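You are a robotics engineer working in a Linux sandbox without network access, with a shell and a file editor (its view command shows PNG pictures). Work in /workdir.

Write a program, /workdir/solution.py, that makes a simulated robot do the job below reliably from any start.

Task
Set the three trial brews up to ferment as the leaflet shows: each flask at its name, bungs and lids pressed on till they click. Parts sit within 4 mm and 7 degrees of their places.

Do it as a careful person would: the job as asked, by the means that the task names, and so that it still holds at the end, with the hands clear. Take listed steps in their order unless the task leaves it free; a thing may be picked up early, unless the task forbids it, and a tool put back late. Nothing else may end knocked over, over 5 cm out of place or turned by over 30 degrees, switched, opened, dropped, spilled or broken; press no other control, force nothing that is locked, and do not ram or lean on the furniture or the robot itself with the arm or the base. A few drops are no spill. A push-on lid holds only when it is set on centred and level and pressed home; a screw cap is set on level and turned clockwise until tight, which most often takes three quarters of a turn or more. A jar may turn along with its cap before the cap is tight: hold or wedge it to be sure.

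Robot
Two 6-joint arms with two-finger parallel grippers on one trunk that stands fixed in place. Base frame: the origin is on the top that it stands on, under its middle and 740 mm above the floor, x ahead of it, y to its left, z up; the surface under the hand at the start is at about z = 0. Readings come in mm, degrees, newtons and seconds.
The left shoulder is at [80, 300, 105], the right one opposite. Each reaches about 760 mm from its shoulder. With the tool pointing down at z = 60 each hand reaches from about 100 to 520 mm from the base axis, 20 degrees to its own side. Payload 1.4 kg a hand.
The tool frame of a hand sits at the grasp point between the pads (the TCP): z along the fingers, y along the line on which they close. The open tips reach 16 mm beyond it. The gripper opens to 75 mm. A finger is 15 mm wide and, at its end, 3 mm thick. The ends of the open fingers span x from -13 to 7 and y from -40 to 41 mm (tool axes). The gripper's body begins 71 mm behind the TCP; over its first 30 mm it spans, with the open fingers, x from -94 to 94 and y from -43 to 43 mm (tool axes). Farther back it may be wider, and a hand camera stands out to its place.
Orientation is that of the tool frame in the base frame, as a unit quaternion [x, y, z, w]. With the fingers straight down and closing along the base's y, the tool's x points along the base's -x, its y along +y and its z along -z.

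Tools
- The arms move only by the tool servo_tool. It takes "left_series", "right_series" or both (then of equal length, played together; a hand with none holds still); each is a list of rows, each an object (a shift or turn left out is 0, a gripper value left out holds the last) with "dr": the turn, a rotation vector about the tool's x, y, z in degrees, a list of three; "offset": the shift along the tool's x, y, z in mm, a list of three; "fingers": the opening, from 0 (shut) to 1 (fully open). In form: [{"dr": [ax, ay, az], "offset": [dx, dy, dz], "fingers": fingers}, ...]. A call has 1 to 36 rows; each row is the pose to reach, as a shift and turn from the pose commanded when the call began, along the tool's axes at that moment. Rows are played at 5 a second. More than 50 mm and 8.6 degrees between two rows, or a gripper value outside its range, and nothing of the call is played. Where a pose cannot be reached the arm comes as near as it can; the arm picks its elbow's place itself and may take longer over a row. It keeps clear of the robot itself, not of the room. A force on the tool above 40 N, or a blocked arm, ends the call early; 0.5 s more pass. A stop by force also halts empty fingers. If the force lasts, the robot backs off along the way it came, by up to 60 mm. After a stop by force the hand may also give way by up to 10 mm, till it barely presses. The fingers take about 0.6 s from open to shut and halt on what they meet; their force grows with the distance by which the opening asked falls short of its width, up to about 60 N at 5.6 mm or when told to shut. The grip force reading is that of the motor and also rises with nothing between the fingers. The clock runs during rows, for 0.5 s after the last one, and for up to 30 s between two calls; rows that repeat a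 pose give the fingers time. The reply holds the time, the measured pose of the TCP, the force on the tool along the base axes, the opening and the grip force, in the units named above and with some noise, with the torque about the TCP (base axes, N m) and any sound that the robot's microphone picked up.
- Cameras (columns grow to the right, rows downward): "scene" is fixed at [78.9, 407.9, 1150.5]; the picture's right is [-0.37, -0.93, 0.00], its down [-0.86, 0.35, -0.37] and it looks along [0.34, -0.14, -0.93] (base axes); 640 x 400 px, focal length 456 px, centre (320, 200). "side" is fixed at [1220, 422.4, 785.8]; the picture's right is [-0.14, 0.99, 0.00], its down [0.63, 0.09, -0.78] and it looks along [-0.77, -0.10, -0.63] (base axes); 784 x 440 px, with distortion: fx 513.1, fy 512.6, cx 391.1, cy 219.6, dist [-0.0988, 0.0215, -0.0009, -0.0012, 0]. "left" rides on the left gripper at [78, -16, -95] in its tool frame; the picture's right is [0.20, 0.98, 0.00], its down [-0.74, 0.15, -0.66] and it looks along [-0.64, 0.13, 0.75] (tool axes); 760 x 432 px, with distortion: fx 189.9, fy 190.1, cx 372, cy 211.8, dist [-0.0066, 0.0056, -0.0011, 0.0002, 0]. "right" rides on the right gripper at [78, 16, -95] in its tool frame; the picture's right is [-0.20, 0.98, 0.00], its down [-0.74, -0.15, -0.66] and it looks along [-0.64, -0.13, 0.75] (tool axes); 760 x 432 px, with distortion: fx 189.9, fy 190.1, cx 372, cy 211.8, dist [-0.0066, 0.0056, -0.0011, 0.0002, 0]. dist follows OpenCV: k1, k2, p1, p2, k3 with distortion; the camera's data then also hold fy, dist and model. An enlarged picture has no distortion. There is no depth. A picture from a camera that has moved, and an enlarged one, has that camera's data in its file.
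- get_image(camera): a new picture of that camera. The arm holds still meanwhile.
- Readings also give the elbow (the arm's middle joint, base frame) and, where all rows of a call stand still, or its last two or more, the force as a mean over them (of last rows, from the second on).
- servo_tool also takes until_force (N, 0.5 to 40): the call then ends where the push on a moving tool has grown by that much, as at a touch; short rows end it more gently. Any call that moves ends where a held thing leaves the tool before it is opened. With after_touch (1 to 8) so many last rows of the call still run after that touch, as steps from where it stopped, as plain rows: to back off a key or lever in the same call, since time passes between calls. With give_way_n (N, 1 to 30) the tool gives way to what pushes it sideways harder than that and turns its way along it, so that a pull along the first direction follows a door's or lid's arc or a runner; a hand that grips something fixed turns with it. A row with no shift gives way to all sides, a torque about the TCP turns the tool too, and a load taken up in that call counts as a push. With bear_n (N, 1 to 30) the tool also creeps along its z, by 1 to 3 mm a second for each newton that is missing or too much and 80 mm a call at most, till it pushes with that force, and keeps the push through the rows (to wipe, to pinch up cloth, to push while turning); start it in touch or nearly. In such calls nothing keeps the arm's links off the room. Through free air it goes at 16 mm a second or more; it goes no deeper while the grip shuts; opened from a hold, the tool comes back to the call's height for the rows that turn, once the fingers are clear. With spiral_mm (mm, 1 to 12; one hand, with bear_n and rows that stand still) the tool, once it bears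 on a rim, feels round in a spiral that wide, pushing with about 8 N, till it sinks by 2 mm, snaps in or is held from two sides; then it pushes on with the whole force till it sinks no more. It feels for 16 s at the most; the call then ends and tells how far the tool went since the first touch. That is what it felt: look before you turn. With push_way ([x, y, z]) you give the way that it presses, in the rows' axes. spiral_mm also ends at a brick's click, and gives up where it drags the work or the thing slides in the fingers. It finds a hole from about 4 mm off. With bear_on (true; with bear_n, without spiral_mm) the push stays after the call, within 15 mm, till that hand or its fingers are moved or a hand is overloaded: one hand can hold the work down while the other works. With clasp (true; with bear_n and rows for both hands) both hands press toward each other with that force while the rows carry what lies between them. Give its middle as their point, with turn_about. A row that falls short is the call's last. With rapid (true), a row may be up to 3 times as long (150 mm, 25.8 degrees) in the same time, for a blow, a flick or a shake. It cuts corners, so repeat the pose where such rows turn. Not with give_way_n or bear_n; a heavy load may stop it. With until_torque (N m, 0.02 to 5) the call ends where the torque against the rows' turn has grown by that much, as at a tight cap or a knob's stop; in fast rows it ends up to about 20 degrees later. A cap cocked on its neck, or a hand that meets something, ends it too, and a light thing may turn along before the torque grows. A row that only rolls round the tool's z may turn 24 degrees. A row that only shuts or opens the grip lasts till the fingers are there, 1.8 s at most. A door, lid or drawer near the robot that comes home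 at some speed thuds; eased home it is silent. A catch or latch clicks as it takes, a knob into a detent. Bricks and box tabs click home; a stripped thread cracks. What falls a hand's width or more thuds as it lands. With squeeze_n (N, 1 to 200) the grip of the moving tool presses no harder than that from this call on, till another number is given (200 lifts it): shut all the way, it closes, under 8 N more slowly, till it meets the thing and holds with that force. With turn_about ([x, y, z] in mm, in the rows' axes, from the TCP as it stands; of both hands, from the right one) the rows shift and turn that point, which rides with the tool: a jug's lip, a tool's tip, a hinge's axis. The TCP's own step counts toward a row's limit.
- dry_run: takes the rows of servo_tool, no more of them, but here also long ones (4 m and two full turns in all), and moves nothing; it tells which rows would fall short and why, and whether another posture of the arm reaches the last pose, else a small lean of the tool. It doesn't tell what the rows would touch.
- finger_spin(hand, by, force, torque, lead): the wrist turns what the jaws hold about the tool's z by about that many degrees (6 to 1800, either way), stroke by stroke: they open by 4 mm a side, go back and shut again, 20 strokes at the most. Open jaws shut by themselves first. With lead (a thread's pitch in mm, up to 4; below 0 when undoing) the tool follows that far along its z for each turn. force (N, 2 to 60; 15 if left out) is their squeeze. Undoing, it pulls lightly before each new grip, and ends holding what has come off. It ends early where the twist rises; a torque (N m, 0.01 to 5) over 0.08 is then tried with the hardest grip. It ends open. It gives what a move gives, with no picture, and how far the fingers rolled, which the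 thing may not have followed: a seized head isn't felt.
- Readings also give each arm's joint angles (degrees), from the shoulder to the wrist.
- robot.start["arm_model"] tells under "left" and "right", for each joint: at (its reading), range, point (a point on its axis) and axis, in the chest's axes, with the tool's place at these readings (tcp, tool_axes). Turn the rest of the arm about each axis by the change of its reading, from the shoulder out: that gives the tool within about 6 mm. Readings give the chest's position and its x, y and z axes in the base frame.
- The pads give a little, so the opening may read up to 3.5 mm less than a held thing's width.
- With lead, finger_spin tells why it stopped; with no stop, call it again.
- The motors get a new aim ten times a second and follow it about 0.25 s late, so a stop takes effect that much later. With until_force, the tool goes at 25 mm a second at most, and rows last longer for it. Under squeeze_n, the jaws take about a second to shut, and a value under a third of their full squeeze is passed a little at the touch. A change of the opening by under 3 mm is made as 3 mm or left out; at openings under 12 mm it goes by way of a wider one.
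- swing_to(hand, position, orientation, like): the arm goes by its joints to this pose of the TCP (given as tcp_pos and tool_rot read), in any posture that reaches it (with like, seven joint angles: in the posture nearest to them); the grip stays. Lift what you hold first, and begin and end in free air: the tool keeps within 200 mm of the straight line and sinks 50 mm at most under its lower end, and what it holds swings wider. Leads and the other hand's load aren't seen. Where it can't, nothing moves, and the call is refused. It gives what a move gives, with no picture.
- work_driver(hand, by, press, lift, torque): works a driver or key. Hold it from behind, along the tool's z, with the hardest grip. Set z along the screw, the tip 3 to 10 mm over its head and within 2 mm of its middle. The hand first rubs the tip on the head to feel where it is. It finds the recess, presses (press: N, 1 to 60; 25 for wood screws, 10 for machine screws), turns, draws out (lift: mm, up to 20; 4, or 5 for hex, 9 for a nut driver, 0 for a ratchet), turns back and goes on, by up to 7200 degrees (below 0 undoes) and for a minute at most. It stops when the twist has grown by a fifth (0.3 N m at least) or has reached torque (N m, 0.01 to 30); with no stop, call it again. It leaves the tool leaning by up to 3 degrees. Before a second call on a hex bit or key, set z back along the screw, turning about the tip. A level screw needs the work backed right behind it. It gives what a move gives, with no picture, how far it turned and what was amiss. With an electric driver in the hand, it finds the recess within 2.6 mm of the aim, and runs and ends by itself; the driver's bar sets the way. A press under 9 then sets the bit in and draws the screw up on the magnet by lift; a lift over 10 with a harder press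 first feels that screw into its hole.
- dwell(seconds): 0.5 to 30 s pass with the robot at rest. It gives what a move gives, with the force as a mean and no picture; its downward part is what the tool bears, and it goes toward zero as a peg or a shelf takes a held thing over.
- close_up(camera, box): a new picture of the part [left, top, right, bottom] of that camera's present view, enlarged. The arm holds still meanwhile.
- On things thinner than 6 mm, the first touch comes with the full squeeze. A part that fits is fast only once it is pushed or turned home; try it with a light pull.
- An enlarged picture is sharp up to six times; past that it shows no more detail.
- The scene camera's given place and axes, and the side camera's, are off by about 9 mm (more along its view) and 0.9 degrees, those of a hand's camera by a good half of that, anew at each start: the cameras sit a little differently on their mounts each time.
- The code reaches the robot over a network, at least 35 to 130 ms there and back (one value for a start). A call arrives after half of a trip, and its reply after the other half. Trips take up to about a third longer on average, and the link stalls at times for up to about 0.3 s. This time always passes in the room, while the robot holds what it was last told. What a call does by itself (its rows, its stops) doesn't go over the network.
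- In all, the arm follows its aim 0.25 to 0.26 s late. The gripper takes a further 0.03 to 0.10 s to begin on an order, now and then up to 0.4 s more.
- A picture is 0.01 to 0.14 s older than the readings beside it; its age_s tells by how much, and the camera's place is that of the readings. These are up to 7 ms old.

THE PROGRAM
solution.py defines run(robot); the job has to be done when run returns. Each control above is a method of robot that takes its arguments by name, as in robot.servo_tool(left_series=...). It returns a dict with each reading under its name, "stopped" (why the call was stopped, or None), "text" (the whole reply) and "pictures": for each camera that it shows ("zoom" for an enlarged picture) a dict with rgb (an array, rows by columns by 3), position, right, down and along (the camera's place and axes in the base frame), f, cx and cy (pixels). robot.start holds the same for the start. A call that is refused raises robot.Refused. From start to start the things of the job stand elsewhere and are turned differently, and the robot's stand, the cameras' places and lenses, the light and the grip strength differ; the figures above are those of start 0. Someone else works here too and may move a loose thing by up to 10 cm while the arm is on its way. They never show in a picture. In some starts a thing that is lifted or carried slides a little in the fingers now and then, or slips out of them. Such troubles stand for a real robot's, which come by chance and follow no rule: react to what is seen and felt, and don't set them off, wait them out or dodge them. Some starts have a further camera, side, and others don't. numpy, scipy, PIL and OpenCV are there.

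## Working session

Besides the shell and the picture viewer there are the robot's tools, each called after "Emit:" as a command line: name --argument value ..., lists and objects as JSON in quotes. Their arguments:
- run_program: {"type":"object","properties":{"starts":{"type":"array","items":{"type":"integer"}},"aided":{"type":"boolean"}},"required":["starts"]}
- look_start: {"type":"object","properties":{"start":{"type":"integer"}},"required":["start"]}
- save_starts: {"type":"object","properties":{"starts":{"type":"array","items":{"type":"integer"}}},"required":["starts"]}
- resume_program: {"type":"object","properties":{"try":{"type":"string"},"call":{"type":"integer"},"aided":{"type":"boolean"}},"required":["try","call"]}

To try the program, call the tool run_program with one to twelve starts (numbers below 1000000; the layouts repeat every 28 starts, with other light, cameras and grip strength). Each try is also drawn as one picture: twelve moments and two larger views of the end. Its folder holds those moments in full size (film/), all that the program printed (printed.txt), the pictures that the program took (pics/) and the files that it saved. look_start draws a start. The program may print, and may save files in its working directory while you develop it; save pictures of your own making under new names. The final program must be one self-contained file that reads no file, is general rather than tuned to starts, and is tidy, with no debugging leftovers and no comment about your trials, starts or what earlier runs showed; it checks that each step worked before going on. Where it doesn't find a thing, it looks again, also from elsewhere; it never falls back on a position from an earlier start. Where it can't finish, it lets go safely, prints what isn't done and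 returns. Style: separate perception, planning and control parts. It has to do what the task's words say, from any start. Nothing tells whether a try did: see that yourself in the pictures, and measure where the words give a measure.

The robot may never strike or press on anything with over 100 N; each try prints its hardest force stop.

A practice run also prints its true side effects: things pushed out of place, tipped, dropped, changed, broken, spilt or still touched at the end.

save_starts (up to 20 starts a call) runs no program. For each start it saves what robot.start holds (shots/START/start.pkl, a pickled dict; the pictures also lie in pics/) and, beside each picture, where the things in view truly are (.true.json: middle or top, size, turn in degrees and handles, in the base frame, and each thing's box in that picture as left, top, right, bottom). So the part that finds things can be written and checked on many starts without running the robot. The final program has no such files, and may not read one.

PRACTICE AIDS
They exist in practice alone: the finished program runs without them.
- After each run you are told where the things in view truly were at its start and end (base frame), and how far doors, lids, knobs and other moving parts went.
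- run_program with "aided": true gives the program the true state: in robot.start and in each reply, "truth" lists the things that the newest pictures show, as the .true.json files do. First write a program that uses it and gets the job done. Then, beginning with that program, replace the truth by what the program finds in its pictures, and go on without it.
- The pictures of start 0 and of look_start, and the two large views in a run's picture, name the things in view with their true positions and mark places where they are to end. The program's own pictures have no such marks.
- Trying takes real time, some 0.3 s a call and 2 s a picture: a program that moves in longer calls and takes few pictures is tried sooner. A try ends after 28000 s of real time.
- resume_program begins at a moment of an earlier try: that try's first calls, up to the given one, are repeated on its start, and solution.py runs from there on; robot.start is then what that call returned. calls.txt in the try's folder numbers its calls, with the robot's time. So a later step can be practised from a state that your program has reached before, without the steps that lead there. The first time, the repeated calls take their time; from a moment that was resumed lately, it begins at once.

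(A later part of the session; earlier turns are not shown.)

```bash
cd /workdir; cat src/j_handle.py
```

```text
# ======================================================================================
# CONTROL: taking, placing and pressing, guided by the cameras
# ======================================================================================

class Lost(Failure):
    """A thing isn't where it was thought to be."""

    def __init__(self, thing):
        super().__init__(f"the {thing.kind} isn't where it was")
        self.thing = thing


class Handler:
    """Handles things with one arm."""

    # Pushes, as shares of the force that clicks, with twists in degrees: to get a thing in, and home.
    EASING = [(0.3, 0), (0.4, 4), (0.45, -4)]
    PRESSING = [(0.4, 0), (0.7, 0), (0.95, 0), (1, 5), (1.05, -5), (1.1, 6), (1.1, -6),
                (0.4, 0), (0.9, 0), (1.1, 6), (1.15, -6), (1.18, 7)]
    SETTLING = [(2, 0), (5, 2), (8, -2), (11, 0)]          # the same in N, for what only has to slide down
    AIMS = (0, 1.5, -1.5, 0, 3, -3)
    # How much farther than its opening the hand's camera sees a thing that is truly centred.
    SEEN_FARTHER = {"bung": -1.0, "lid": 1.2, "tube": 1.6}

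    def __init__(self, arm, finder, planner):
        self.arm, self.finder, self.planner = arm, finder, planner
        self.eyes, self.world, self.hand = finder.eyes, arm.world, arm.hand
        self.camera = self.eyes.cameras[arm.side]
        self.refuge = None          # while the hand is among things: a pose in free air straight behind it
        self.origin = None          # the seat that the held thing came from
        self.clicks = 0             # how many had been heard when it was taken

    @property
    def load(self):
        return self.world.carried(self.hand)

    @property
    def clicked(self):
        """Whether there has been a click since the last thing was taken."""
        return self.arm.link.clicks > self.clicks

    # ---------------------------------------------------------------- looking

    def look_about(self, camera):
        """Calibrates by the things in view, and sees to it that none of them has been moved."""
        picture = self.eyes.take(camera)
        seen = self.eyes.look_round(camera, picture)
        for thing in self.finder.strayed(camera, picture):
            if thing not in seen and not self.eyes.look(camera, [thing]):
                was = thing.pose
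                if self.finder.find_again(thing, self.eyes.overhead) and np.abs(thing.pose - was)[:2, 3].max() > 8:
                    raise Failure(f"the {thing.kind} has been moved")

    def watch(self, *bodies):
        """Measures bodies with the hand's camera, or else with another."""
        unseen = self._unseen(bodies)
        if unseen:
            raise Lost(unseen[0])

    def _watch_at(self, seat, thing):
        """Measures a thing and its seat. A second base of the seat may be hidden."""
        for body in self._unseen([*seat.bases, thing]):
            if body in (seat.base, thing):
                raise Lost(body)

    def _unseen(self, bodies):
        for camera in (self.camera, *self.eyes.fixed):
            seen = self.eyes.look(camera, bodies)
            bodies = [body for body in bodies if body not in seen]
        return bodies

    # ---------------------------------------------------------------- through the air

    def withdraw(self):
        """Goes back to free air."""
        refuge, self.refuge = self.refuge, None
        if refuge is not None:
            self.arm.bias = np.zeros(6)
            try:
                self.arm.glide(refuge)
            except Failure:
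                self.arm.back_off((refuge - self.hand.pose)[:3, 3], 0.15)
        self.arm.synchronise()

    def _router(self):
        load = None if self.load is None else apply(self.load.local, self.load.shape.skin)
        sway = 0 if self.load is not None and self.load.kind in VESSELS else 25 * DEG
        return Router(Clearance(self.world, self.hand, self.hand.opening, load=load), self.eyes.rng, sway)

    def travel(self, goal, short=0):
        """Goes through free air to a goal, or stops short of it by so many steps."""
        self.withdraw()
        router = self._router()
        corners = router.way(self.hand.pose, goal)
        stances = np.concatenate([router.line(a, b, 8)[1:] for a, b in itertools.pairwise(corners)])
        if len(stances) > 1.5 * short:
            self.arm.follow(router.poses(stances[:len(stances) - short]), 0.7 if router.sway else 0.45)

    def approach(self, goal):
        """Goes to where a function says, asking it again after a look from near by."""
        self.look_about(self.eyes.overhead)
        self.travel(goal(), short=10)
        self.look_about(self.camera)
        if self.load is not None:
            self.watch(self.load)
        self.travel(goal())
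        self.look_about(self.camera)

    def park(self, bearing):
        """Draws the hand in, high up, as near to a bearing (counted outwards) as there is room."""
        self.withdraw()
        router = self._router()
        spots, lean = [(220, 310), (320, 330), (400, 330), (400, 260), (130, 340)], (42 * DEG, 0)
        if self.load is not None:
            spots, lean = [(460, 230), (460, 290), (460, 350), *spots[3::-1]], tool_angles(self.hand.pose)[1:]
        stances = np.array([(self.hand.kinematics.sign * (bearing + change * DEG), *spot, 0, *lean)
                            for change in sorted(range(-120, 121, 10), key=abs) for spot in spots])
        poses = router.poses(stances)
        gaps, room = router.clearance.judge(poses)
        free = poses[(gaps > 30) & (room > 4 * DEG)]
        distances = np.linalg.norm((free - self.hand.pose)[:, :3, 3], axis=1)
        for index in dict.fromkeys([0, distances.argmin()] if len(free) else []):
            with contextlib.suppress(Failure):
                return self.travel(free[index]) if distances[index] > 25 else None
        raise Failure("there is no room to park the arm")

    # ---------------------------------------------------------------- taking

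    def take(self, thing, grip, seat):
        """Grips a thing, and lifts it unless it is on the seat that it is to go to."""
        hold = HOLDS[thing.kind]
        self.withdraw()
        self.arm.open(hold.opening)
        self.approach(lambda: shifted(grip.at(thing.pose), grip.away))
        self.watch(thing)
        self.refuge = self.hand.pose
        self.arm.glide(shifted(grip.at(thing.pose), 0.35 * grip.away))
        for allowed in (2, 2, 2.5, 3, 4):
            goal = grip.at(thing.pose)
            self.arm.come_in(goal, shifted(goal, 0.25 * grip.away))
            self.watch(thing)
            if np.linalg.norm((grip.at(thing.pose) - self.hand.pose)[:3, 3]) < allowed:
                self._grasp(thing, hold)
                return None if self._is_on(seat) else self._lift(grip)
        raise Failure(f"the hand doesn't get to the {thing.kind}")

    def _grasp(self, thing, hold):
        self.origin, self.clicks = present_seat(thing), self.arm.link.clicks
        self.arm.shut(hold.squeeze)
        self.world.attach(thing, self.hand)
        self.world.loosen(thing, spread((1.5, 1.5, 0.7), (1, 1, 3)))
        if not self.has_hold() or self._unseen([thing]):
            self.world.attach(thing, self.origin.base)
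            self.arm.open(hold.opening)
            raise Lost(thing)
        self.arm.push = hold.weight * UP
        self.refuge = shifted(self.hand.pose, (self.origin.hover + 15) * UP)

    def _is_on(self, seat):
        return self.clicked or seat.holds(self.load)

    def _lift(self, grip):
        """Draws the held thing out of its seat in steps, keeping it centred, till it is seen to be clear."""
        thing, seat, self.arm.bias = self.load, self.origin, np.zeros(6)
        for height in [*np.arange(16, seat.mouth, 16), seat.hover, seat.hover + 10, seat.hover + 25]:
            self.arm.glide(grip.over(seat, height))
            self.eyes.look(self.camera, seat.bases)
            self.watch(thing)
            if seat.height(thing) > seat.hover - 8:
                self.refuge = None
                return
        raise Failure(f"the {thing.kind} doesn't come out")

    def has_hold(self):
        width = HOLDS[self.load.kind].width
        return 0.7 * width - 3 < self.hand.opening < width + 4

    # ---------------------------------------------------------------- placing

    def put(self, seat):
        """Sets the held thing on a seat and lets go."""
        thing = self.load
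        grips = self.planner.leaving(self.hand, thing, seat)
        try:
            if grips.score.max() < 0:
                raise Failure(f"the {thing.kind} can't be set down as it is held")
            aimed = seat if self._is_on(seat) else self._enter(seat, grips.best(thing))
            way = self._fasten(aimed, grips.sweep(thing)) if seat.press else 0
            if thing.kind == "bung" and self.clicked:
                self._wring(seat, grips, way)
        except Failure:
            if not self.clicked:
                raise
        self._let_go(seat, grips.nearest(thing, self.hand.pose))

    def confirm(self, thing, seat):
        """Draws the hand back, and makes sure that a thing sits on its seat, unless it has dropped out of sight."""
        self.withdraw()
        if not seat.drop:
            self._watch_at(seat, thing)
            for camera in self.eyes.fixed:
                if not seat.holds(thing):
                    self.eyes.look(camera, [*seat.bases, thing])
            if not seat.holds(thing) or (seat.press and not self.clicked):
                raise Failure(f"the {thing.kind} doesn't sit as it should")
            self.world.settle(thing, seat)

    def _enter(self, seat, grip):
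        """Gets the thing into its opening, trying nearer and farther, which a camera tells worst. Gives the aim."""
        thing, ahead = self.load, turn(2, grip.heading)[:, 0]
        self.approach(lambda: grip.over(seat, seat.hover + 4))
        for camera in self.eyes.fixed:
            self.eyes.look(camera, [*seat.bases, thing])
        for shift in self.AIMS:
            aimed = seat.aimed((shift + self.SEEN_FARTHER.get(thing.kind, 0)) * ahead)
            self._watch_at(seat, thing)
            self._align(aimed, grip, seat.mouth, 14.0)
            self.refuge = grip.over(seat, seat.hover + 4)
            if self._lower(aimed, grip):
                return aimed
            self._relieve()
            self.withdraw()
        raise Failure(f"the {thing.kind} catches on the way in")

    def _align(self, seat, grip, mouth, margin):
        """Brings those of the thing's tips that aren't in yet to rest just above their openings."""
        thing = self.load
        for allowed in (0.7, 0.7, 0.8, 0.9, 1.1, 1.3, 1.6, 2.0):
            height = mouth + margin
            self.arm.come_in(grip.over(seat, height), grip.over(seat, height + 10))
            self._watch_at(seat, thing)
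            margin = min(6 + abs(seat.height(thing) - height), 14)
            misses = (seat.offsets(thing) - seat.course(height))[seat.mouths <= mouth, :2]
            if margin < 8.5 and np.linalg.norm(misses, axis=1).max() < allowed + seat.leeway:
                return
        raise Failure(f"the {thing.kind} doesn't come to rest over its place")

    def _descend(self, seat, grip, bottom):
        """Goes down in steps; tells whether the thing kept up."""
        thing = self.load
        top = seat.height(thing)
        for height in np.linspace(top, bottom, int(abs(top - bottom) / 12) + 2)[1:]:
            self.arm.glide(grip.over(seat, height), 0.08)
            self.eyes.look(self.camera, [*seat.bases, thing])
            if seat.height(thing) > max(height + 5, seat.mouths.min() - 3):
                return False
        return True

    def _centre(self, seat, grip):
        """Lowers a thing that is to be dropped anew, till it hangs right over its place."""
        for allowed in (1.3, 1.5, 2.0):
            if np.linalg.norm(seat.offsets(self.load)[0, :2]) < allowed:
                return
            self.arm.glide(grip.over(seat, seat.hover))
            self._align(seat, grip, seat.mouth, 8.0)
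            self._descend(seat, grip, seat.rest)

    def _lower(self, seat, grip):
        """Tells whether the thing went in."""
        thing = self.load
        for mouth in seat.mouths[seat.mouths < seat.mouth]:
            if not self._descend(seat, grip, mouth + 16):
                return False
            self._align(seat, grip, mouth, 7.0)
        if not self._descend(seat, grip, seat.rest):
            return False
        if seat.drop:
            self._centre(seat, grip)
        if seat.press:
            return any(self._push(seat, grip, share * seat.press, twist) or seat.height(thing) < 0.6 * seat.mouth
                       for share, twist in self.EASING)
        for force, twist in self.SETTLING * (not seat.rest):
            self._push(seat, grip, force, twist)
            if seat.height(thing) < (1.5 if seat.base else 4):
                break
        return seat.height(thing) < seat.rest + 5

    def _push(self, seat, grip, force, twist):
        """Presses on the thing, keeping it centred and level. Tells whether it has clicked."""
        thing, self.arm.bias = self.load, np.zeros(6)
        with contextlib.suppress(Stopped):
            self.arm.press(force, grip.over(seat, max(seat.height(thing), 0), twist * DEG))
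        self.eyes.look(self.camera, [*seat.bases, thing])
        return self.clicked

    def _fasten(self, seat, grips):
        """Presses till it clicks. A thing may not take hold as it is turned, so each of the grips is tried.

        Gives the way that it was turned last: 1, -1, or 0 if not at all.
        """
        thing, tried, way = self.load, [], 0
        for grip in grips:
            if tried and not self.clicked:
                way = int(np.sign(wrap(grip.heading - tried[-1])))
                self._swivel(seat, grip, 2.5)
            for share, twist in self.PRESSING * (grip.heading not in tried):
                if self.clicked or self._push(seat, grip, share * seat.press, twist):
                    return way
                if seat.height(thing) < 1.5 and share >= seat.sure:
                    break
            tried.append(grip.heading)
        return way

    def _swivel(self, seat, grip, lift):
        """Turns to another grip without pressing."""
        self._relieve()
        self.arm.glide(grip.over(seat, seat.height(self.load) + lift), 0.25)
        self.refuge = grip.over(seat, seat.hover + 4)
        self.eyes.look(self.camera, [*seat.bases, self.load])

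    def _wring(self, seat, grips, way):
        """A bung may click with one side only. Turned on under a load that keeps its flask still, it comes home."""
        pair = grips.span(self.load, self.hand.pose)
        for count, sense in enumerate((way or 1) * np.array([1, -1, -1, 1])):
            if (count or not way) and np.linalg.norm(seat.offsets(self.load)[0, :2]) < 1.1:
                return
            start, end = pair[::sense]
            self._swivel(seat, start, 0)
            for twist in np.linspace(0, np.degrees(wrap(end.heading - start.heading)), 4):
                self._push(seat, start, 0.9 * seat.press, twist)

    def _relieve(self):
        if self.arm.push[2] < 0:
            self.arm.bear(0, rows=4)

    def _let_go(self, seat, grip):
        thing = self.load
        if not seat.drop:
            with contextlib.suppress(Stopped):
                self.arm.bear(0, rows=5)
        self.arm.open(HOLDS[thing.kind].opening)
        self.world.attach(thing, seat.base)
        place = seat.local if seat.drop else shifted(thing.local, -seat.height(thing) * UP)
        self.world.reset(thing, place, seat.base, spread(2, 2))
        self.refuge = shifted(self.hand.pose, grip.away)

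    def put_aside(self):
        """Sets a held thing back into what it came from, or else on the bench."""
        thing = self.load
        if thing is None:
            return None
        seats = [*self.planner.bench_seats(thing, [self.hand])[:20], self.origin]
        for seat in sorted(seats, key=lambda seat: seat.base is None):
            if self.planner.leaving(self.hand, thing, seat).score.max() >= 0:
                self.put(seat)
                return self.confirm(thing, seat)
        raise Failure(f"there is no place to set the {thing.kind} down")

    def set_down(self):
        """As a last resort, lowers a held thing onto whatever is below it, and lets go."""
        thing = self.load
        if thing is None:
            return
        clearance = self._router().clearance
        depths = np.arange(0, self.hand.pose[2, 3], 2)
        gaps, _ = clearance.judge(shifted(self.hand.pose, -depths[:, None] * UP))
        with contextlib.suppress(Failure):
            self.arm.glide(shifted(self.hand.pose, -depths[np.argmax(gaps <= 0)] * UP))
            self.arm.bear(0)
        self.arm.open(HOLDS[thing.kind].opening)
        self.world.attach(thing, None)
        self.refuge = self.hand.pose @ frame(-50 * UP)

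    def notice_drop(self):
        """If the fingers have lost what they held, it is taken to be on the bench below; gives it."""
        thing = self.load
        if thing is None or self.has_hold():
            return None
        self.world.reset(thing, upright(thing.pose[:3, 3] * (1, 1, 0)), None, Finder.ON_BENCH)
        self.arm.push = np.zeros(3)
        return thing
```

```bash
cd /workdir; cat src/e_eyes.py
```

```text
# ======================================================================================
# PERCEPTION: taking pictures and reading things from them
# ======================================================================================

class Camera(Body):
    """A fixed camera, or one that rides on a hand."""

    def __init__(self, name, data, hand):
        self.lens = Picture(data)
        self.balance = np.ones(3)
        carrier = np.eye(4) if hand is None else hand.kinematics.forward(hand.read)
        super().__init__(name, inverse(carrier) @ self.lens.pose, hand)

    def sees(self, points):
        return self.lens.contains(apply(inverse(self.pose), points))

    def box_round(self, points, margin):
        """The part of the view that holds these points, with a margin in mm; None if it has none of them."""
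        points = apply(inverse(self.pose), points)
        points = points[points[:, 2] > 15]
        if not self.lens.contains(points).any():
            return None
        pixels, pad = self.lens.project(points), margin * self.lens.focal / points[:, 2:]
        low, high = np.maximum((pixels - pad).min(0), 0), np.minimum((pixels + pad).max(0), self.lens.size)
        half = np.maximum(high - low, self.lens.size / 6) / 2
        middle = np.clip((low + high) / 2, half, self.lens.size - half)
        return [int(v) for v in (*(middle - half), *(middle + half))]


class Group:
    """Several bodies as one shape, in the axes of the first."""

    def __init__(self, bodies, hidden):
        self.bodies, self.hidden = bodies, hidden
        self.poses = [inverse(bodies[0].pose) @ body.pose for body in bodies]

    def outline(self, eye):
        parts = []
        for body, pose in zip(self.bodies, self.poses):
            part = body.shape.outline(apply(inverse(pose), eye))
            part = part.pick(part.seen & ~self.hidden(body, apply(body.pose, part.points)))
            parts.append(Outline(apply(pose, part.points), part.tangents @ pose[:3, :3].T,
                                 part.inward @ pose[:3, :3].T, part.inner, part.outer, True))
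        return Outline.join(parts)


class Eyes:
    """Takes pictures and feeds what they show into the world's filter."""

    GOOD = 0.42          # the share of a thing's edges that must be found
    # The same for a thing that is just where it is expected.
    ENOUGH = {"bung": 0.46, "float": 0.48, "lid": 0.35, "tube": 0.36, **dict.fromkeys(VESSELS, 0.32)}

    def __init__(self, link, world):
        self.link, self.world = link, world
        self.rng = np.random.default_rng(0)
        self.cameras = {}
        for name in link.start["pictures"]:
            hand, data = world.hands.get(name), link.call("get_image", camera=name)["pictures"][name]
            doubt = spread((3, 3, 6), 0.5) if hand else spread((6, 6, 12), 0.8)
            self.cameras[name] = world.add(Camera(name, data, hand), doubt)
        self.fixed = [camera for camera in self.cameras.values() if camera.parent is None]
        self.overhead = min(self.fixed, key=lambda camera: camera.pose[2, 2])

    def take(self, camera, box=None):
        if box is None:
            data = self.link.call("get_image", camera=camera.kind)["pictures"][camera.kind]
        else:
            data = self.link.call("close_up", camera=camera.kind, box=box)["pictures"]["zoom"]
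        return Picture(data, camera.balance)

    # ---------------------------------------------------------------- what hides what

    def robot_parts(self, camera):
        """The robot as hulls and balls, less what lies round this camera."""
        hulls, balls = list(MAST), []
        for hand in self.world.hands.values():
            pose = hand.pose
            hulls += [hull.moved(pose) for hull in finger_hulls(hand.opening) + [GRIPPER_BODY]]
            hulls += foot_hulls(hand.kinematics)
            balls.append(hand.balls(hand.posture))
            if camera.parent is not hand:
                own = camera_balls(hand.kinematics)
                balls.append(np.c_[apply(pose, own[:, :3]), own[:, 3]])
        return hulls, np.concatenate(balls)

    def hidden_test(self, camera, ignore=()):
        """A function that tells which points of a body the camera can't see for other things."""
        eye = camera.pose[:3, 3]
        robot_hulls, balls = self.robot_parts(camera)
        things = {thing: thing.hulls() for thing in self.world.things if thing not in ignore}
        margin = 0.5 if camera.parent else 3.0

        def hidden(body, points):
            length = np.linalg.norm(points - eye, axis=1)
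            rays = (points - eye) / length[:, None]
            along = np.clip(rays @ (balls[:, :3] - eye).T, 0, length[:, None])
            out = (np.linalg.norm(eye + along[..., None] * rays[:, None] - balls[:, :3], axis=2) < balls[:, 3]).any(1)
            for hull in robot_hulls:
                out |= hull.hides(points, eye, margin)
            floor = points[:, 2].min(initial=eye[2]) + 2.5
            for thing, hulls in things.items():
                touching = body is not None and (thing is body.parent or thing.parent is body)
                for hull in hulls:
                    if thing is not body and hull.corners[:, 2].max() > floor:
                        out |= hull.hides(points, eye, -0.3 if touching else 1.0)
            return out

        return hidden

    def in_view(self, camera, body, ignore=()):
        """The share of a body's edges that the camera would see now."""
        outline = body.shape.outline(apply(inverse(body.pose), camera.pose[:3, 3]))
        points = apply(body.pose, outline.points[outline.seen])
        return np.mean(camera.sees(points) & ~self.hidden_test(camera, ignore)(body, points)) if len(points) else 0

    # ---------------------------------------------------------------- measuring

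    def sight(self, camera, picture, body, shape=None, slack=spread(0.4, 0.4)):
        """Fits a body to a picture, without believing it yet."""
        expected, _ = self.world.relation(body, camera)
        covariance = self.world.doubt(body, camera) + np.diag(slack ** 2)
        test, pose = self.hidden_test(camera), camera.pose

        def hidden(points):
            return np.zeros(len(points), bool) if shape else test(body, apply(pose, points))

        fits = [EdgeFit(picture, looks, expected, covariance, hidden, self.rng).best()
                for looks in ([shape] if shape else body.looks)]
        return max(filter(None, fits), key=lambda fit: fit.quality, default=None)

    def believe(self, camera, body, sighting, floor=None):
        """Takes a sighting in, with the errors that a picture has beyond its noise."""
        middle = np.zeros(3) if body.shape is None else body.shape.middle
        ray = apply(inverse(sighting.pose), np.zeros(3)) - middle
        errors = np.diag((spread(0.15, 0.35) if floor is None else floor) ** 2)
        errors[:3, :3] += np.outer(ray, ray) * 0.003 ** 2
        about_middle = adjoint(frame(middle))
        errors = about_middle @ errors @ about_middle.T
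        information = np.linalg.solve(np.eye(6) + sighting.information @ errors, sighting.information)
        return self.world.observe(body, camera, sighting.pose, information, sighting.twist, limit=6.5)

    def measure(self, camera, picture, body):
        """Measures a body where it is thought to be, if it shows plainly."""
        sighting = self.sight(camera, picture, body)
        return sighting is not None and sighting.quality > 0.5 and self.believe(camera, body, sighting)

    def track(self, camera, picture, body):
        """Measures a body that may have shifted a little since it was last seen."""
        near = self.sight(camera, picture, body)
        far = self.sight(camera, picture, body, slack=np.maximum(body.slack, spread(2.5, 1)))
        known, enough = near.quality if near else 0, self.ENOUGH.get(body.kind, self.GOOD)
        best = far.quality if far else 0
        if body.held and body.parent is camera.parent and known < min(max(best - 0.08, 0.45), 0.6):
            if self._find_slid(camera, body, max(known + 0.08, best + 0.04, enough, self.GOOD)):
                return True
        if known > max(enough, best - 0.08) and self.believe(camera, body, near):
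            return True
        if best < max(enough, self.GOOD):
            return False
        self.world.loosen(body, body.slack)
        if camera.parent is not None and not body.held:
            self.world.shake(camera.parent)
        return self.believe(camera, body, far)

    def _find_slid(self, camera, body, least):
        """Looks whether a held thing has slid down between the pads, or swung about the line on which they close."""
        was, tool = body.local, body.parent.pose
        guesses = [frame(-depth * tool[2, :3] * (1, 0, 1), turn(1, angle * DEG)) @ was
                   for depth in (0, 8, 16, 24) for angle in (-14, 0, 14)]
        corners = np.concatenate([apply(tool @ guess, body.shape.corners) for guess in guesses])
        picture, fits = self.close_up(camera, [body], corners), []
        for body.local in guesses:
            fits.append(self.sight(camera, picture, body, slack=spread(3, 5)))
        body.local, best = was, max(filter(None, fits), key=lambda fit: fit.quality, default=None)
        if best is None or best.quality < least:
            return False
        self.world.reset(body, camera.local @ best.pose, body.parent, body.slack)
        return self.believe(camera, body, best)

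    def close_up(self, camera, bodies, points=None):
        """A picture that just holds these bodies, or these points on them."""
        if points is None:
            points = np.concatenate([apply(body.pose, body.shape.corners) for body in bodies])
        doubt = max(np.sqrt(np.diag(self.world.doubt(body, camera))[:3].max()) for body in bodies)
        box = camera.box_round(points, 5 + 2.5 * doubt)
        return None if box is None else self.take(camera, box)

    def look(self, camera, bodies):
        """Measures in one close-up those of the bodies that are in view; gives those that were seen."""
        bodies = [body for body in bodies if self.in_view(camera, body) > 0.15]
        picture = self.close_up(camera, bodies) if bodies else None
        return [body for body in bodies if picture is not None and self.track(camera, picture, body)]

    def look_round(self, camera, picture):
        """Measures the things that stand in the camera's whole view, which calibrates it and its arm."""
        eye = camera.pose[:3, 3]
        near = [thing for thing in self.world.things if thing.kind != "leaflet" and not thing.held
                and thing.shape.size / np.linalg.norm(apply(thing.pose, thing.shape.middle) - eye) > 0.1
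                and self.in_view(camera, thing) > 0.3]
        near.sort(key=lambda thing: -thing.shape.size)
        if near and np.diag(self.world.doubt(near[0], camera))[3:].max() > DEG ** 2:
            sighting = self.sight(camera, picture, near[0], Group(near, self.hidden_test(camera)))
            if sighting is None or sighting.quality < 0.35:
                return []
            self.believe(camera, near[0], sighting, spread(3, 0.7))
        return [thing for thing in near if self.measure(camera, picture, thing)]

    def sees_float(self, camera, cup):
        """Whether a float shows in a cup's mouth; None if the camera can't look in."""
        if not self.look(camera, [cup]):
            return None
        eye, top = apply(inverse(cup.pose), camera.pose[:3, 3]), FLOAT_SEAT[2] + SHAPES["float"].height
        points = np.vstack([ring(2, top), ring(5, top)])
        at_rim = points + (eye - points) * (cup.shape.height - top) / (eye[2] - top)
        points = apply(cup.pose, points[np.hypot(at_rim[:, 0], at_rim[:, 1]) < 12])
        lids = [thing for thing in self.world.things if thing.parent is cup]
        points = points[~self.hidden_test(camera, lids)(cup, points)]
        if len(points) < 5:
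            return None
        picture = self.close_up(camera, [cup])
        colours = picture.colours(picture.project(apply(inverse(camera.pose), points))[None])
        return bool(likeness(colours, MATERIAL_INDEX["yellow"]).mean() > 0.4)

    # ---------------------------------------------------------------- setting the cameras up

    def balance_colours(self, camera, picture):
        """Takes out the camera's colour cast, judging by the bench between the robot's feet and ahead."""
        points = self.rng.uniform((60, -350, 0), (560, 500, 0), (4000, 3))
        points = points[camera.sees(points)]
        points = points[~self.hidden_test(camera)(None, points)] if self.world.things else points
        if len(points) < 50:
            return
        colours = picture.colours(picture.project(apply(inverse(camera.pose), points))[None])[0]
        bench = np.array(MATERIALS["table"][0], float)
        miss = np.linalg.norm(chroma(colours) - chroma(bench), axis=1)
        colour = np.median(colours[miss <= np.percentile(miss, 40)], axis=0)
        for _ in range(3):
            colour = np.median(colours[np.linalg.norm(chroma(colours) - chroma(colour), axis=1) < 0.04], axis=0)
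        gain, most = bench / colour, 1.05 if camera.parent else 1.33          # from low down, the bench may glare
        camera.balance = camera.balance * np.clip(gain / gain.mean(), 1 / most, most)

    def find_fingers(self, camera):
        """Measures how a hand camera sits, from the open fingers in its picture."""
        hand, shape = camera.parent, open_fingers_shape()
        picture = self.take(camera, camera.box_round(apply(hand.pose, shape.corners), 10))
        expected, _ = self.world.relation(hand, camera)
        sighting = EdgeFit(picture, shape, expected, self.world.doubt(hand, camera),
                           lambda points: np.zeros(len(points), bool), self.rng).best()
        if sighting is not None and sighting.quality > 0.55:
            self.believe(camera, hand, sighting, spread(0.5, 0.8))
```

```bash
cd /workdir; cat src/k_task.py; cat tools/dev.py; cat tools/debug.py
```

```text
# ======================================================================================
# TASK
# ======================================================================================

AIRLOCKED = ("plum", "cider")
# The leaflet's steps in their order. Each is a list of (kind of thing, brew that it is for), in any order.
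LEAFLET = [[(name, name) for name in VESSELS[::-1]],
           [("bung", name) for name in BREWS[::-1]],
           *([(kind, name) for name in AIRLOCKED] for kind in ("cup", "float", "lid")),
           [("tube", "ginger")]]
LOOKOUT = np.array([0, -20, -10, -12, 0, 0]) * DEG
# Bearings of the left and the right arm, counted outwards, for looking past them and with them.
BEARINGS = np.array([(70, -30), (-30, 30), (25, 0), (110, 70)]) * DEG
PARKED = 70 * DEG


class Job:
    TRIES = 8

    def __init__(self, robot):
        self.link, self.world = Link(robot), World()
        arms = [Arm(self.link, self.world, side) for side in self.world.hands]
        self.eyes = Eyes(self.link, self.world)
        self.finder, self.planner = Finder(self.eyes), Planner(self.world)
        self.handlers = {arm.hand: Handler(arm, self.finder, self.planner) for arm in arms}
        self.placed = {}

    # ---------------------------------------------------------------- finding

    def wake(self):
        """Raises the arms over everything that may stand on the bench, and sets the cameras up."""
        for camera in self.eyes.fixed:
            self.eyes.balance_colours(camera, self.eyes.take(camera))
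        for hand, handler in self.handlers.items():
            handler.arm.synchronise()
            handler.arm.open(OPEN)
            handler.arm.back_off(max(225 - hand.home[2], 10) * UP, 0.4)
            handler.arm.follow_postures(np.linspace(hand.posture, LOOKOUT + hand.posture * np.eye(6)[0], 20), 0.6)
            self.eyes.balance_colours(handler.camera, self.eyes.take(handler.camera))
            self.eyes.find_fingers(handler.camera)

    def lookouts(self):
        """Yields with the arms turned one way after another."""
        for bearings in BEARINGS:
            for handler, bearing in zip(self.handlers.values(), bearings):
                with contextlib.suppress(Failure):
                    handler.park(bearing)
            yield

    def survey(self):
        """Finds all things: from overhead where they show plainly, and else with any camera and in any part."""
        def search(cameras, least_view):
            for camera in cameras:
                if self.finder.missing():
                    self.finder.search(camera, least_view)
            self.world.fence = Fence(self.world)

        search([self.eyes.overhead], 0.8)
        for count, _ in enumerate(self.lookouts(), 1):
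            search([self.eyes.overhead], 0.8 - 0.1 * count)
            for handler in self.handlers.values():
                self.eyes.look_round(handler.camera, self.eyes.take(handler.camera))
            if count >= 3 and not self.finder.missing():
                return
        self.finder.doubt_holder()
        for _ in self.lookouts():
            search(self.eyes.cameras.values(), 0.3)
            if not self.finder.missing():
                return
        raise Failure("not found: " + ", ".join(self.finder.missing()))

    def find(self, thing):
        """Finds a thing that was lost from sight, with any camera and the arms in any place."""
        for _ in itertools.chain([None], self.lookouts()):
            if any(self.finder.trace(thing, camera) for camera in self.eyes.cameras.values()):
                return
        raise Failure(f"the {thing.kind} can't be found")

    # ---------------------------------------------------------------- placing

    def seat(self, kind, name):
        if kind in VESSELS:
            return well_seat(self.world.one("stand"), name)
        if kind == "bung":
            return bung_seat(self.placed[name, name])
        if kind == "cup":
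            return cup_seat(self.placed["bung", name])
        if kind == "tube":
            return TubeSeat(self.placed["bung", name], self.placed["water", "water"])
        return (float_seat if kind == "float" else lid_seat)(self.placed["cup", name])

    def spare(self, kind, name):
        """The things that can fill a target: the one that is in it but not fast, or else those in no target."""
        spare = [thing for thing in self.world.all(kind) if thing not in self.placed.values()]
        return ([thing for thing in spare if thing.parent is self.seat(kind, name).base]
                or [thing for thing in spare if thing.root.kind != "stand"])

    def choose(self, targets):
        """A target and a transfer to it; else a transfer that brings a thing nearer, and no target."""
        for self.world.daring in (0.0, 0.5, 1.0):
            for target in targets:
                transfer = self.planner.direct(self.spare(*target), self.seat(*target))
                if transfer:
                    return target, transfer
            for target in targets:
                for thing in self.spare(*target):
                    transfer = self.planner.ferry(thing, self.seat(*target))
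                    if transfer:
                        return None, transfer
        self.world.berth = 0.0
        raise Failure(f"no arm can bring the {targets[0][0]} to its place")

    def place(self, targets):
        """Fills one of the targets, or gets nearer to that."""
        target, transfer = self.choose(targets)
        handler = self.handlers[transfer.hand]
        for other in self.handlers.values():
            if other is not handler:
                with contextlib.suppress(Failure):
                    other.park(PARKED)
        self.insist(handler, lambda: handler.load or handler.take(transfer.thing, transfer.grip, transfer.seat))
        self.insist(handler, lambda: handler.put(transfer.seat))
        if target and handler.clicked:
            self.placed[target] = transfer.thing
        handler.confirm(transfer.thing, transfer.seat)
        if target:
            self.check_float(handler, transfer.thing)
            self.placed[target] = transfer.thing

    def insist(self, handler, action):
        """Does something, and again after a failure as long as the hand keeps its hold."""
        for _ in range(2):
            try:
                return action()
            except Failure as failure:
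                if handler.load is None or not handler.has_hold():
                    raise
                self.recover(failure)
        return action()

    def check_float(self, handler, thing):
        """A float is hidden in its cup, but for a look from above."""
        if thing.kind == "float":
            for bearing in BEARINGS[:, 0]:
                with contextlib.suppress(Failure):
                    handler.park(bearing)
                seen = self.eyes.sees_float(self.eyes.overhead, thing.parent)
                if seen:
                    return
                if seen is not None and self.finder.find_again(thing, self.eyes.overhead):
                    raise Failure("the float has fallen beside its cup")

    def recover(self, failure):
        lost = [failure.thing] if isinstance(failure, Lost) else []
        for handler in self.handlers.values():
            lost.append(handler.notice_drop())
            handler.withdraw()
        for thing in filter(None, dict.fromkeys(lost)):
            if thing.held:
                self.handlers[thing.parent].watch(thing)
            else:
                self.find(thing)
        self.placed = {target: thing for target, thing in self.placed.items() if thing.parent}

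    def step(self, targets):
        """Does one step of the leaflet."""
        trouble = None
        for _ in range(self.TRIES + len(targets)):
            try:
                if trouble:
                    self.recover(trouble)
                for handler in self.handlers.values():
                    handler.put_aside()
                self.place([target for target in targets if target not in self.placed])
                trouble, self.world.berth, self.planner.whim = None, 0.0, 0.0
            except (Failure, np.linalg.LinAlgError) as failure:
                trouble, self.planner.whim = failure, 0.5 * bool(trouble)
            if all(target in self.placed for target in targets):
                return
        raise trouble or Failure("too many tries")

    def work(self):
        if not self.world.things:
            self.wake()
            self.survey()
        for targets in LEAFLET:
            if any(target not in self.placed for target in targets):
                self.step(targets)

    def leave(self):
        """Lets go of what is held, and takes the hands clear."""
        for handler in self.handlers.values():
            for action in (handler.notice_drop, handler.put_aside, handler.put_aside, handler.set_down,
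                           lambda: handler.park(PARKED)):
                with contextlib.suppress(Failure):
                    action()

    def undone(self):
        return [f"{kind} ({name})" for targets in LEAFLET for kind, name in targets if (kind, name) not in self.placed]


def run(robot):
    job = Job(robot)
    try:
        job.work()
    except Failure as failure:
        print(f"Stopped, because {failure}. Not in place: {', '.join(job.undone())}.")
    finally:
        job.leave()
import sys,json,pickle,glob,time
exec(''.join(open(f).read() for f in sorted(glob.glob('/workdir/src/[a-y]_*.py'))))
np.set_printoptions(precision=2,suppress=True,linewidth=180)
def load(path):
    d=json.load(open(path[:-4]+'.json')); d['rgb']=cv2.imread(path)[:,:,::-1].copy(); return d
def draw(pic,items,scale=1,img=None):
    if img is None: img=cv2.resize(np.clip(pic.rgb,0,255).astype(np.uint8),None,fx=scale,fy=scale,interpolation=cv2.INTER_CUBIC)
    for shape,pose,col in items:
        if getattr(shape,'pieces',1):
            o=shape.outline(inverse(pose)[:3,3]); P=apply(pose,o.points[o.seen])
        else: P=apply(pose,shape.corners)
        P=P[pic.contains(P)]
        for u in (pic.project(P)+.5)*scale-.5: cv2.circle(img,(int(u[0]*16),int(u[1]*16)),16 if getattr(shape,'pieces',1) else 64,col,-1,cv2.LINE_AA,4)
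    return img
def grid(imgs,cols,path,w=None):
    if w: imgs=[cv2.resize(i,(w,int(i.shape[0]*w/i.shape[1])),interpolation=cv2.INTER_AREA) for i in imgs]
    H=max(i.shape[0] for i in imgs);W=max(i.shape[1] for i in imgs);rows=(len(imgs)+cols-1)//cols
    s=np.zeros((H*rows,W*cols,3),np.uint8)
    for k,i in enumerate(imgs): s[k//cols*H:k//cols*H+i.shape[0],k%cols*W:k%cols*W+i.shape[1]]=i
    cv2.imwrite(path,s[:,:,::-1])
KIND={'flask stand':'stand','cider flask':'cider','plum wine flask':'plum','ginger beer flask':'ginger','catch jar':'water','airlock cup':'cup','airlock float':'float','bored bung':'bung','airlock lid':'lid','airlock holder':'holder','blow-off tube':'tube','leaflet':'leaflet'}
def true_bodies(s):
    sys.path.insert(0,'/workdir/tools'); from truth import things
    out=[]
    for t in things(s):
        k=KIND[t['name']]; y=t['yaw']*DEG; p=np.array([*t['centre'][:2],t['foot_top_z'][0]])
        if k=='tube': y+=np.pi; p=p-46.3*np.array([np.cos(y),np.sin(y),0])
        out.append((k,upright(p,y)))
    return out
class _U(pickle.Unpickler):
    def persistent_load(s, p): return None if p in ('robot','none') else SHAPES[p[6:]] if p[:6] == 'shape:' else globals()[p[6:]]
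def checkpoint(path): return _U(open(path,'rb')).load()
def picture_at(run, job, side='left', which=-1):
    cam=job.eyes.cameras[side]; want=(cam.parent.kinematics.forward(cam.parent.read)@cam.local)[:3,3]
    fs=[f for f in sorted(glob.glob(run+'/pics/*zoom.json')) if np.linalg.norm(json.load(open(f))['position']-want)<.4]
    return Picture(load(fs[which][:-5]+'.png'),cam.balance), fs
def pic_of(run,n,job,side='left'):
    """the first close-up of the hand camera after move n"""
    k=Kinematics(side); cam=job.eyes.cameras[side]; m=[m for m in pickle.load(open(f'{run}/moves.pkl','rb')) if m['n']<=n and m['side']==side][-1]
    J={f:json.load(open(f))['position'] for f in sorted(glob.glob(f'{run}/pics/*zoom.json'))}; want=(k.forward(m['read'])@cam.local)[:3,3]
    f=min(J,key=lambda f:np.linalg.norm(J[f]-want)); return Picture(load(f[:-5]+'.png'),cam.balance),m,f
def pic_files(run):
    """call number -> json file of its picture (whole tries only)"""
    calls=[int(l.split()[0]) for l in open(run+'/calls.txt') if l.split()[-1] in ('get_image','close_up')]
    fs=sorted((f for f in glob.glob(run+'/pics/*.json') if 'true' not in f and int(f.split('/')[-1].split('_')[0])>0),key=lambda f:int(f.split('/')[-1].split('_')[0]))
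    return dict(zip(calls,fs))
def pic_at(run,n,balance=np.ones(3)): return Picture(load(pic_files(run)[n][:-5]+'.png'),balance)


# ---- development only ----
import pickle, time, traceback, os
np.set_printoptions(precision=1, suppress=True, linewidth=200)
_LOG = open('log.txt', 'w'); _T0 = time.time(); _DEPTH = [0]; _NOTES = []
def log(*a): print(' ' * _DEPTH[0] + ' '.join(str(x) for x in a), file=_LOG, flush=True)
_WAS = {}
class Spy:
    def __init__(s, robot): s.r = robot; s.start = robot.start; s.Refused = robot.Refused; s.n = 0; s.t = 0; s.truth = robot.start.get('truth'); s.last = robot.start; s.wait = 0
    def __getattr__(s, name):
        def call(**kw):
            s.n += 1; t = time.time(); r = getattr(s.r, name)(**kw); s.wait += time.time() - t
            if 'time_s' in r: s.t = r['time_s']; s.last = r
            if r.get('truth'):
                s.truth = r['truth']
                for t in s.truth:
                    if t['name'].endswith(('flask', 'jar', 'stand')) and (t['name'].endswith('stand') or 60 < t['centre'][2] < 90):
                        v = (*[round(c) for c in t['centre']], t['tilt'])
                        if _WAS.get(t['name']) != v: _WAS[t['name']] = v; log('T', s.n, t['name'][:6], *v)
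            odd = [l for l in r.get('text', '').split('\n') if any(w in l.lower() for w in ('heard', 'short', 'stopped', 'left the'))]
            if odd: log('!!', s.n, odd)
            return r
        return call
def _name(x):
    if isinstance(x, Body): return x.kind
    if isinstance(x, Seat): return 'on ' + (x.base.kind if x.base else 'bench')
    if isinstance(x, (list, tuple)) and x and isinstance(x[0], Body): return '+'.join(b.kind for b in x)
    if isinstance(x, list) and x and isinstance(x[0], tuple): return ' '.join(a + ':' + b[:2] for a, b in x)
    if isinstance(x, (str, int, bool, Exception)): return str(x)
    if isinstance(x, float): return f'{x:.2f}'
    if isinstance(x, Grip): return f'h{np.degrees(x.heading):.0f}/p{np.degrees(tool_angles(x.tool)[1]):.0f}'
    return ''
def trace(cls, name, after=None):
    f = getattr(cls, name)
    def g(self, *a, **k):
        if after is None: log(f'[{SPY.n} t{SPY.t:.0f}]', name, *([self.hand.side[0].upper()] if cls is Handler else []), *[_name(x) for x in a]); _DEPTH[0] += 1
        try: r = f(self, *a, **k)
        except Failure as e:
            if not hasattr(e, 'logged'): e.logged = 1; log('FAIL', name, e); _NOTES.append(f'{SPY.n} {name}: {str(e)[:70]}')
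            raise
        finally:
            if after is None: _DEPTH[0] -= 1
        if after: after(self, r, *a, **k)
        return r
    setattr(cls, name, g)
def _miss(name):
    def f(self, r, goal, *a, **k):
        h = self.hand; log(f'[{SPY.n}]', name, 'miss', h.pose[:3, 3] - goal[:3, 3], 'z', round(h.pose[2, 3], 1))
    return f
trace(Arm, 'glide', _miss('glide')); trace(Arm, 'come_in', _miss('come_in'))
for _n in ('bear', 'press'): trace(Arm, _n, lambda s, r, push, *a, _n=_n, **k: log(f'[{SPY.n}]', _n, round(float(push), 1), s.hand.pose[:3, 3], 'F', SPY.last[s.side + '_force']))
trace(Arm, 'shut', lambda s, r, *a: log(f'[{SPY.n}] shut', s.hand.opening, SPY.last[s.side + '_finger_force']))
_Q = []; _MOVES = []; QUIET = False
_play = Arm._play
def play(self, commands, *a, **k):
    before = self.hand.read.copy(); held = self.world.carried(self.hand); prev = self.hand.command.copy()
    try: r = _play(self, commands, *a, **k)
    except Stopped:
        K = self.kinematics; gap = lambda c, q: np.linalg.norm((K.forward(c) - K.forward(q))[:3, 3]).round()
        log('lead from', gap(prev, before), 'to', gap(commands[-1], self.hand.read), np.degrees(commands[-1] - self.hand.read), 'planned', np.degrees(K.lag_for(self.hand.read, self.push)), 'F', SPY.last[self.side + '_force']); raise
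    _MOVES.append(dict(n=SPY.n, side=self.side, before=before, read=self.hand.read.copy(), cmds=np.vstack([prev, commands]), push=self.push.copy(), held=held and held.kind, bias=self.bias.copy(), by=traceback.extract_stack()[-2].name))
    return r
Arm._play = play
_sight = Eyes.sight
def sight(self, *a, **k):
    s = _sight(self, *a, **k); _Q.append('-' if s is None else f'{s.quality * 100:.0f}'); return s
Eyes.sight = sight
_LINE = []; _SEAT = [None]
def _tracked(self, ok, camera, picture, body): _LINE.append(f"{body.kind}{'' if ok else ' NO'} {'/'.join(_Q[-2:])}")
trace(Eyes, 'track', _tracked)
_HEAD = [0]
def _hf(seat, b):
    if b.held: _HEAD[0] = tool_angles(b.parent.pose)[0]
    return turn(2, -_HEAD[0]) @ seat.pose[:3, :3]
def _looked(self, r, camera, bodies, slack=None):
    if _LINE:
        b, seat = bodies[-1], _SEAT[0]
        where = (('off', *(seat.offsets(b) @ _hf(seat, b).T), 'tilt', np.degrees(_hf(seat, b) @ (inverse(seat.pose) @ b.pose)[:3, 2])[:2]) if seat is not None and b not in seat.bases else ('at', b.local[:3, 3], 'tilt', round(np.degrees(tilt_of(b.pose)), 1)))
        log(f'[{SPY.n}]', camera.kind, ', '.join(_LINE), *where, *(['w', b.parent.opening] if b.held else []))
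    _LINE.clear()
trace(Eyes, 'look', _looked)
trace(Eyes, 'look_round', lambda s, r, camera, picture: log(f'[{SPY.n}] round', camera.kind, ''.join(b.kind[:2] + ' ' for b in r)))
trace(Eyes, '_find_slid', lambda s, r, *a: (log('slid', r, *_Q[-12:]), _Q.__delitem__(slice(-12, None))))
trace(Eyes, 'find_fingers', lambda s, r, camera: log('fingers', camera.kind, r))
trace(Eyes, 'sees_float', lambda s, r, *a: log('float seen', r))
trace(Finder, '_fit', lambda s, r, camera, picture, kind, pose, *a: log(f'[{SPY.n}] fit', kind, pose[:2, 3].round(), None if r is None else (round(float(r.quality), 2), r.count)))
trace(Finder, 'search', lambda s, r, *a: log('missing', s.missing()))
trace(Finder, 'strayed', lambda s, r, camera, picture: r and log('strayed', camera.kind, [(b.kind, b.pose[:2, 3].round()) for b in r]))
trace(Finder, 'find_again', lambda s, r, thing, camera: log('again', camera.kind, thing.kind, r, thing.pose[:2, 3]))
def _true(thing): return [(t['name'][-5:], [int(v) for v in t['centre']], int(t['yaw']), t['tilt']) for t in SPY.truth or [] if np.linalg.norm(np.array(t['centre'][:2]) - thing.pose[:2, 3]) < 45]
_put = Handler.put
def put(self, seat):
    _SEAT[0] = seat; thing = self.load
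    try: return _put(self, seat)
    finally:
        _SEAT[0] = None
        if SPY.truth: log('true', _true(thing))
Handler.put = put
trace(Planner, 'leaving', lambda s, r, hand, thing, seat: thing.held and log('leaving', round(r.score.max(), 2), _name(r.best(thing))))
trace(Job, 'choose', lambda s, r, *a: log('chose', r[0], round(r[1].score, 2), r[1].thing.pose[:2, 3]))
for _n in ('park', 'take', 'put', '_lower', '_fasten', '_wring', '_let_go', 'confirm'): trace(Handler, _n)
for _n in ('survey', 'place', 'recover', 'find'): trace(Job, _n)
class _P(pickle.Pickler):
    def persistent_id(s, o):
        if o is SPY: return 'robot'
        for k, v in SHAPES.items():
            if o is v: return 'shape:' + k
        if isinstance(o, type) and globals().get(o.__name__) is o: return 'class:' + o.__name__
        if isinstance(o, np.ndarray) and o.ndim == 3 and o.shape[0] > 100: return 'none'
class _U(pickle.Unpickler):
    def persistent_load(s, p): return SPY if p == 'robot' else None if p == 'none' else SHAPES[p[6:]] if p[:6] == 'shape:' else globals()[p[6:]]
_JOB = []
def _save(self, r, *a):
    with open(f'ck_{SPY.n}.pkl', 'wb') as f: _P(f).dump(self)
    log(f'== checkpoint {SPY.n} placed {len(self.placed)} real {time.time() - _T0:.0f} wait {SPY.wait:.0f}'); _JOB[:] = [self]
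    if STOP is not None and len(self.placed) >= STOP: Job.leave = lambda s: None; raise SystemExit
_KIND = {'flask stand':'stand','cider flask':'cider','plum wine flask':'plum','ginger beer flask':'ginger','catch jar':'water','airlock cup':'cup','airlock float':'float','bored bung':'bung','airlock lid':'lid','airlock holder':'holder','blow-off tube':'tube','leaflet':'leaflet'}
def _surveyed(self, r):
    T = SPY.get_image(camera='scene').get('truth') or []; out = []
    for t in T + [t for t in SPY.start.get('truth') or [] if t['name'] not in [u['name'] for u in T]]:
        k = _KIND[t['name']]; B = self.world.all(k)
        if not B: continue
        e = [apply(b.pose, b.shape.middle)[:2] - t['centre'][:2] for b in B]; i = np.argmin(np.linalg.norm(e, axis=1))
        out.append((k, e[i], (np.degrees(yaw_of(B[i].pose)) - t['yaw'] + 90) % 180 - 90))
    if out:
        m = np.median([e for _, e, _ in out], axis=0); print('survey', SPY.n, 'shift', m.round(), [(k, (e - m).round().tolist(), round(y)) for k, e, y in out if np.linalg.norm(e - m) > 12 or k == 'leaflet'])
trace(Job, 'survey', _surveyed); trace(Job, 'survey', _save); trace(Job, 'place', _save)
def _verdict():
    T = SPY.get_image(camera='scene')['truth']; of = lambda n: [t for t in T if n in t['name']]
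    st = of('stand')[0]; S = inverse(upright((*st['centre'][:2], 0), st['yaw'] * DEG)); out = []
    def rel(t, x, z): return ','.join(f'{v:.0f}' for v in apply(S, t['centre']) - (x, 6, z)).replace('-0', '0') + (f'/t{t["tilt"]}' if t['tilt'] else '')
    for v, n, z in (('cider', 'cider', 85.5), ('plum', 'plum', 85.5), ('ginger', 'ginger', 85.5), ('water', 'jar', 65.5)):
        x = WELLS[v][0]; out.append(v[:2].upper() + ' ' + ' '.join(rel(t, x, z) for t in of(n)))
        for k, z in (('bung', 161), ('cup', 195), ('float', 203), ('lid', 235)):
            out += [k[0] + rel(t, x, z) for t in of(k) if np.hypot(*(apply(S, t['centre'])[:2] - (x, 6))) < 20]
    return ' '.join(out) + ' TUBE ' + ' '.join(rel(t, 108.7, 142) for t in of('tube'))
_run = run
def run(robot):
    global SPY
    SPY = Spy(robot)
    try:
        if RESUME:
            SPY.n = int(RESUME.split('_')[-1][:-4]); job = _U(open(RESUME, 'rb')).load()
            for H in job.handlers.values(): H.clicks = job.link.clicks; job.planner.__dict__.update(whim=0., rng=np.random.default_rng(0))
            (EXTRA or Job.work)(job); job.leave()
        else: _run(SPY)
    except SystemExit: pass
    except Exception: log(''.join(l for l in traceback.format_exc().splitlines(True) if ', in g' not in l and '^^' not in l and 'r = f(' not in l)); print(traceback.format_exc().strip().split('\n')[-1])
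    if SPY.truth:
        try: print(_verdict())
        except Exception as e: print('no verdict', repr(e))
    if _JOB and _JOB[0].placed:
        J = _JOB[0]; print('own', ' '.join(f"{n[:2]} {','.join(f'{v:.1f}' for v in (J.placed[n, n].local[:2, 3] - WELLS[n][:2]))}" for n in VESSELS if (n, n) in J.placed))
    pickle.dump(_MOVES, open('moves.pkl', 'wb'))
    print(f'placed {len(_JOB[0].placed) if _JOB else 0} calls {SPY.n} sim {SPY.t:.0f} real {time.time() - _T0:.0f} wait {SPY.wait:.0f}', _NOTES[:8])
```

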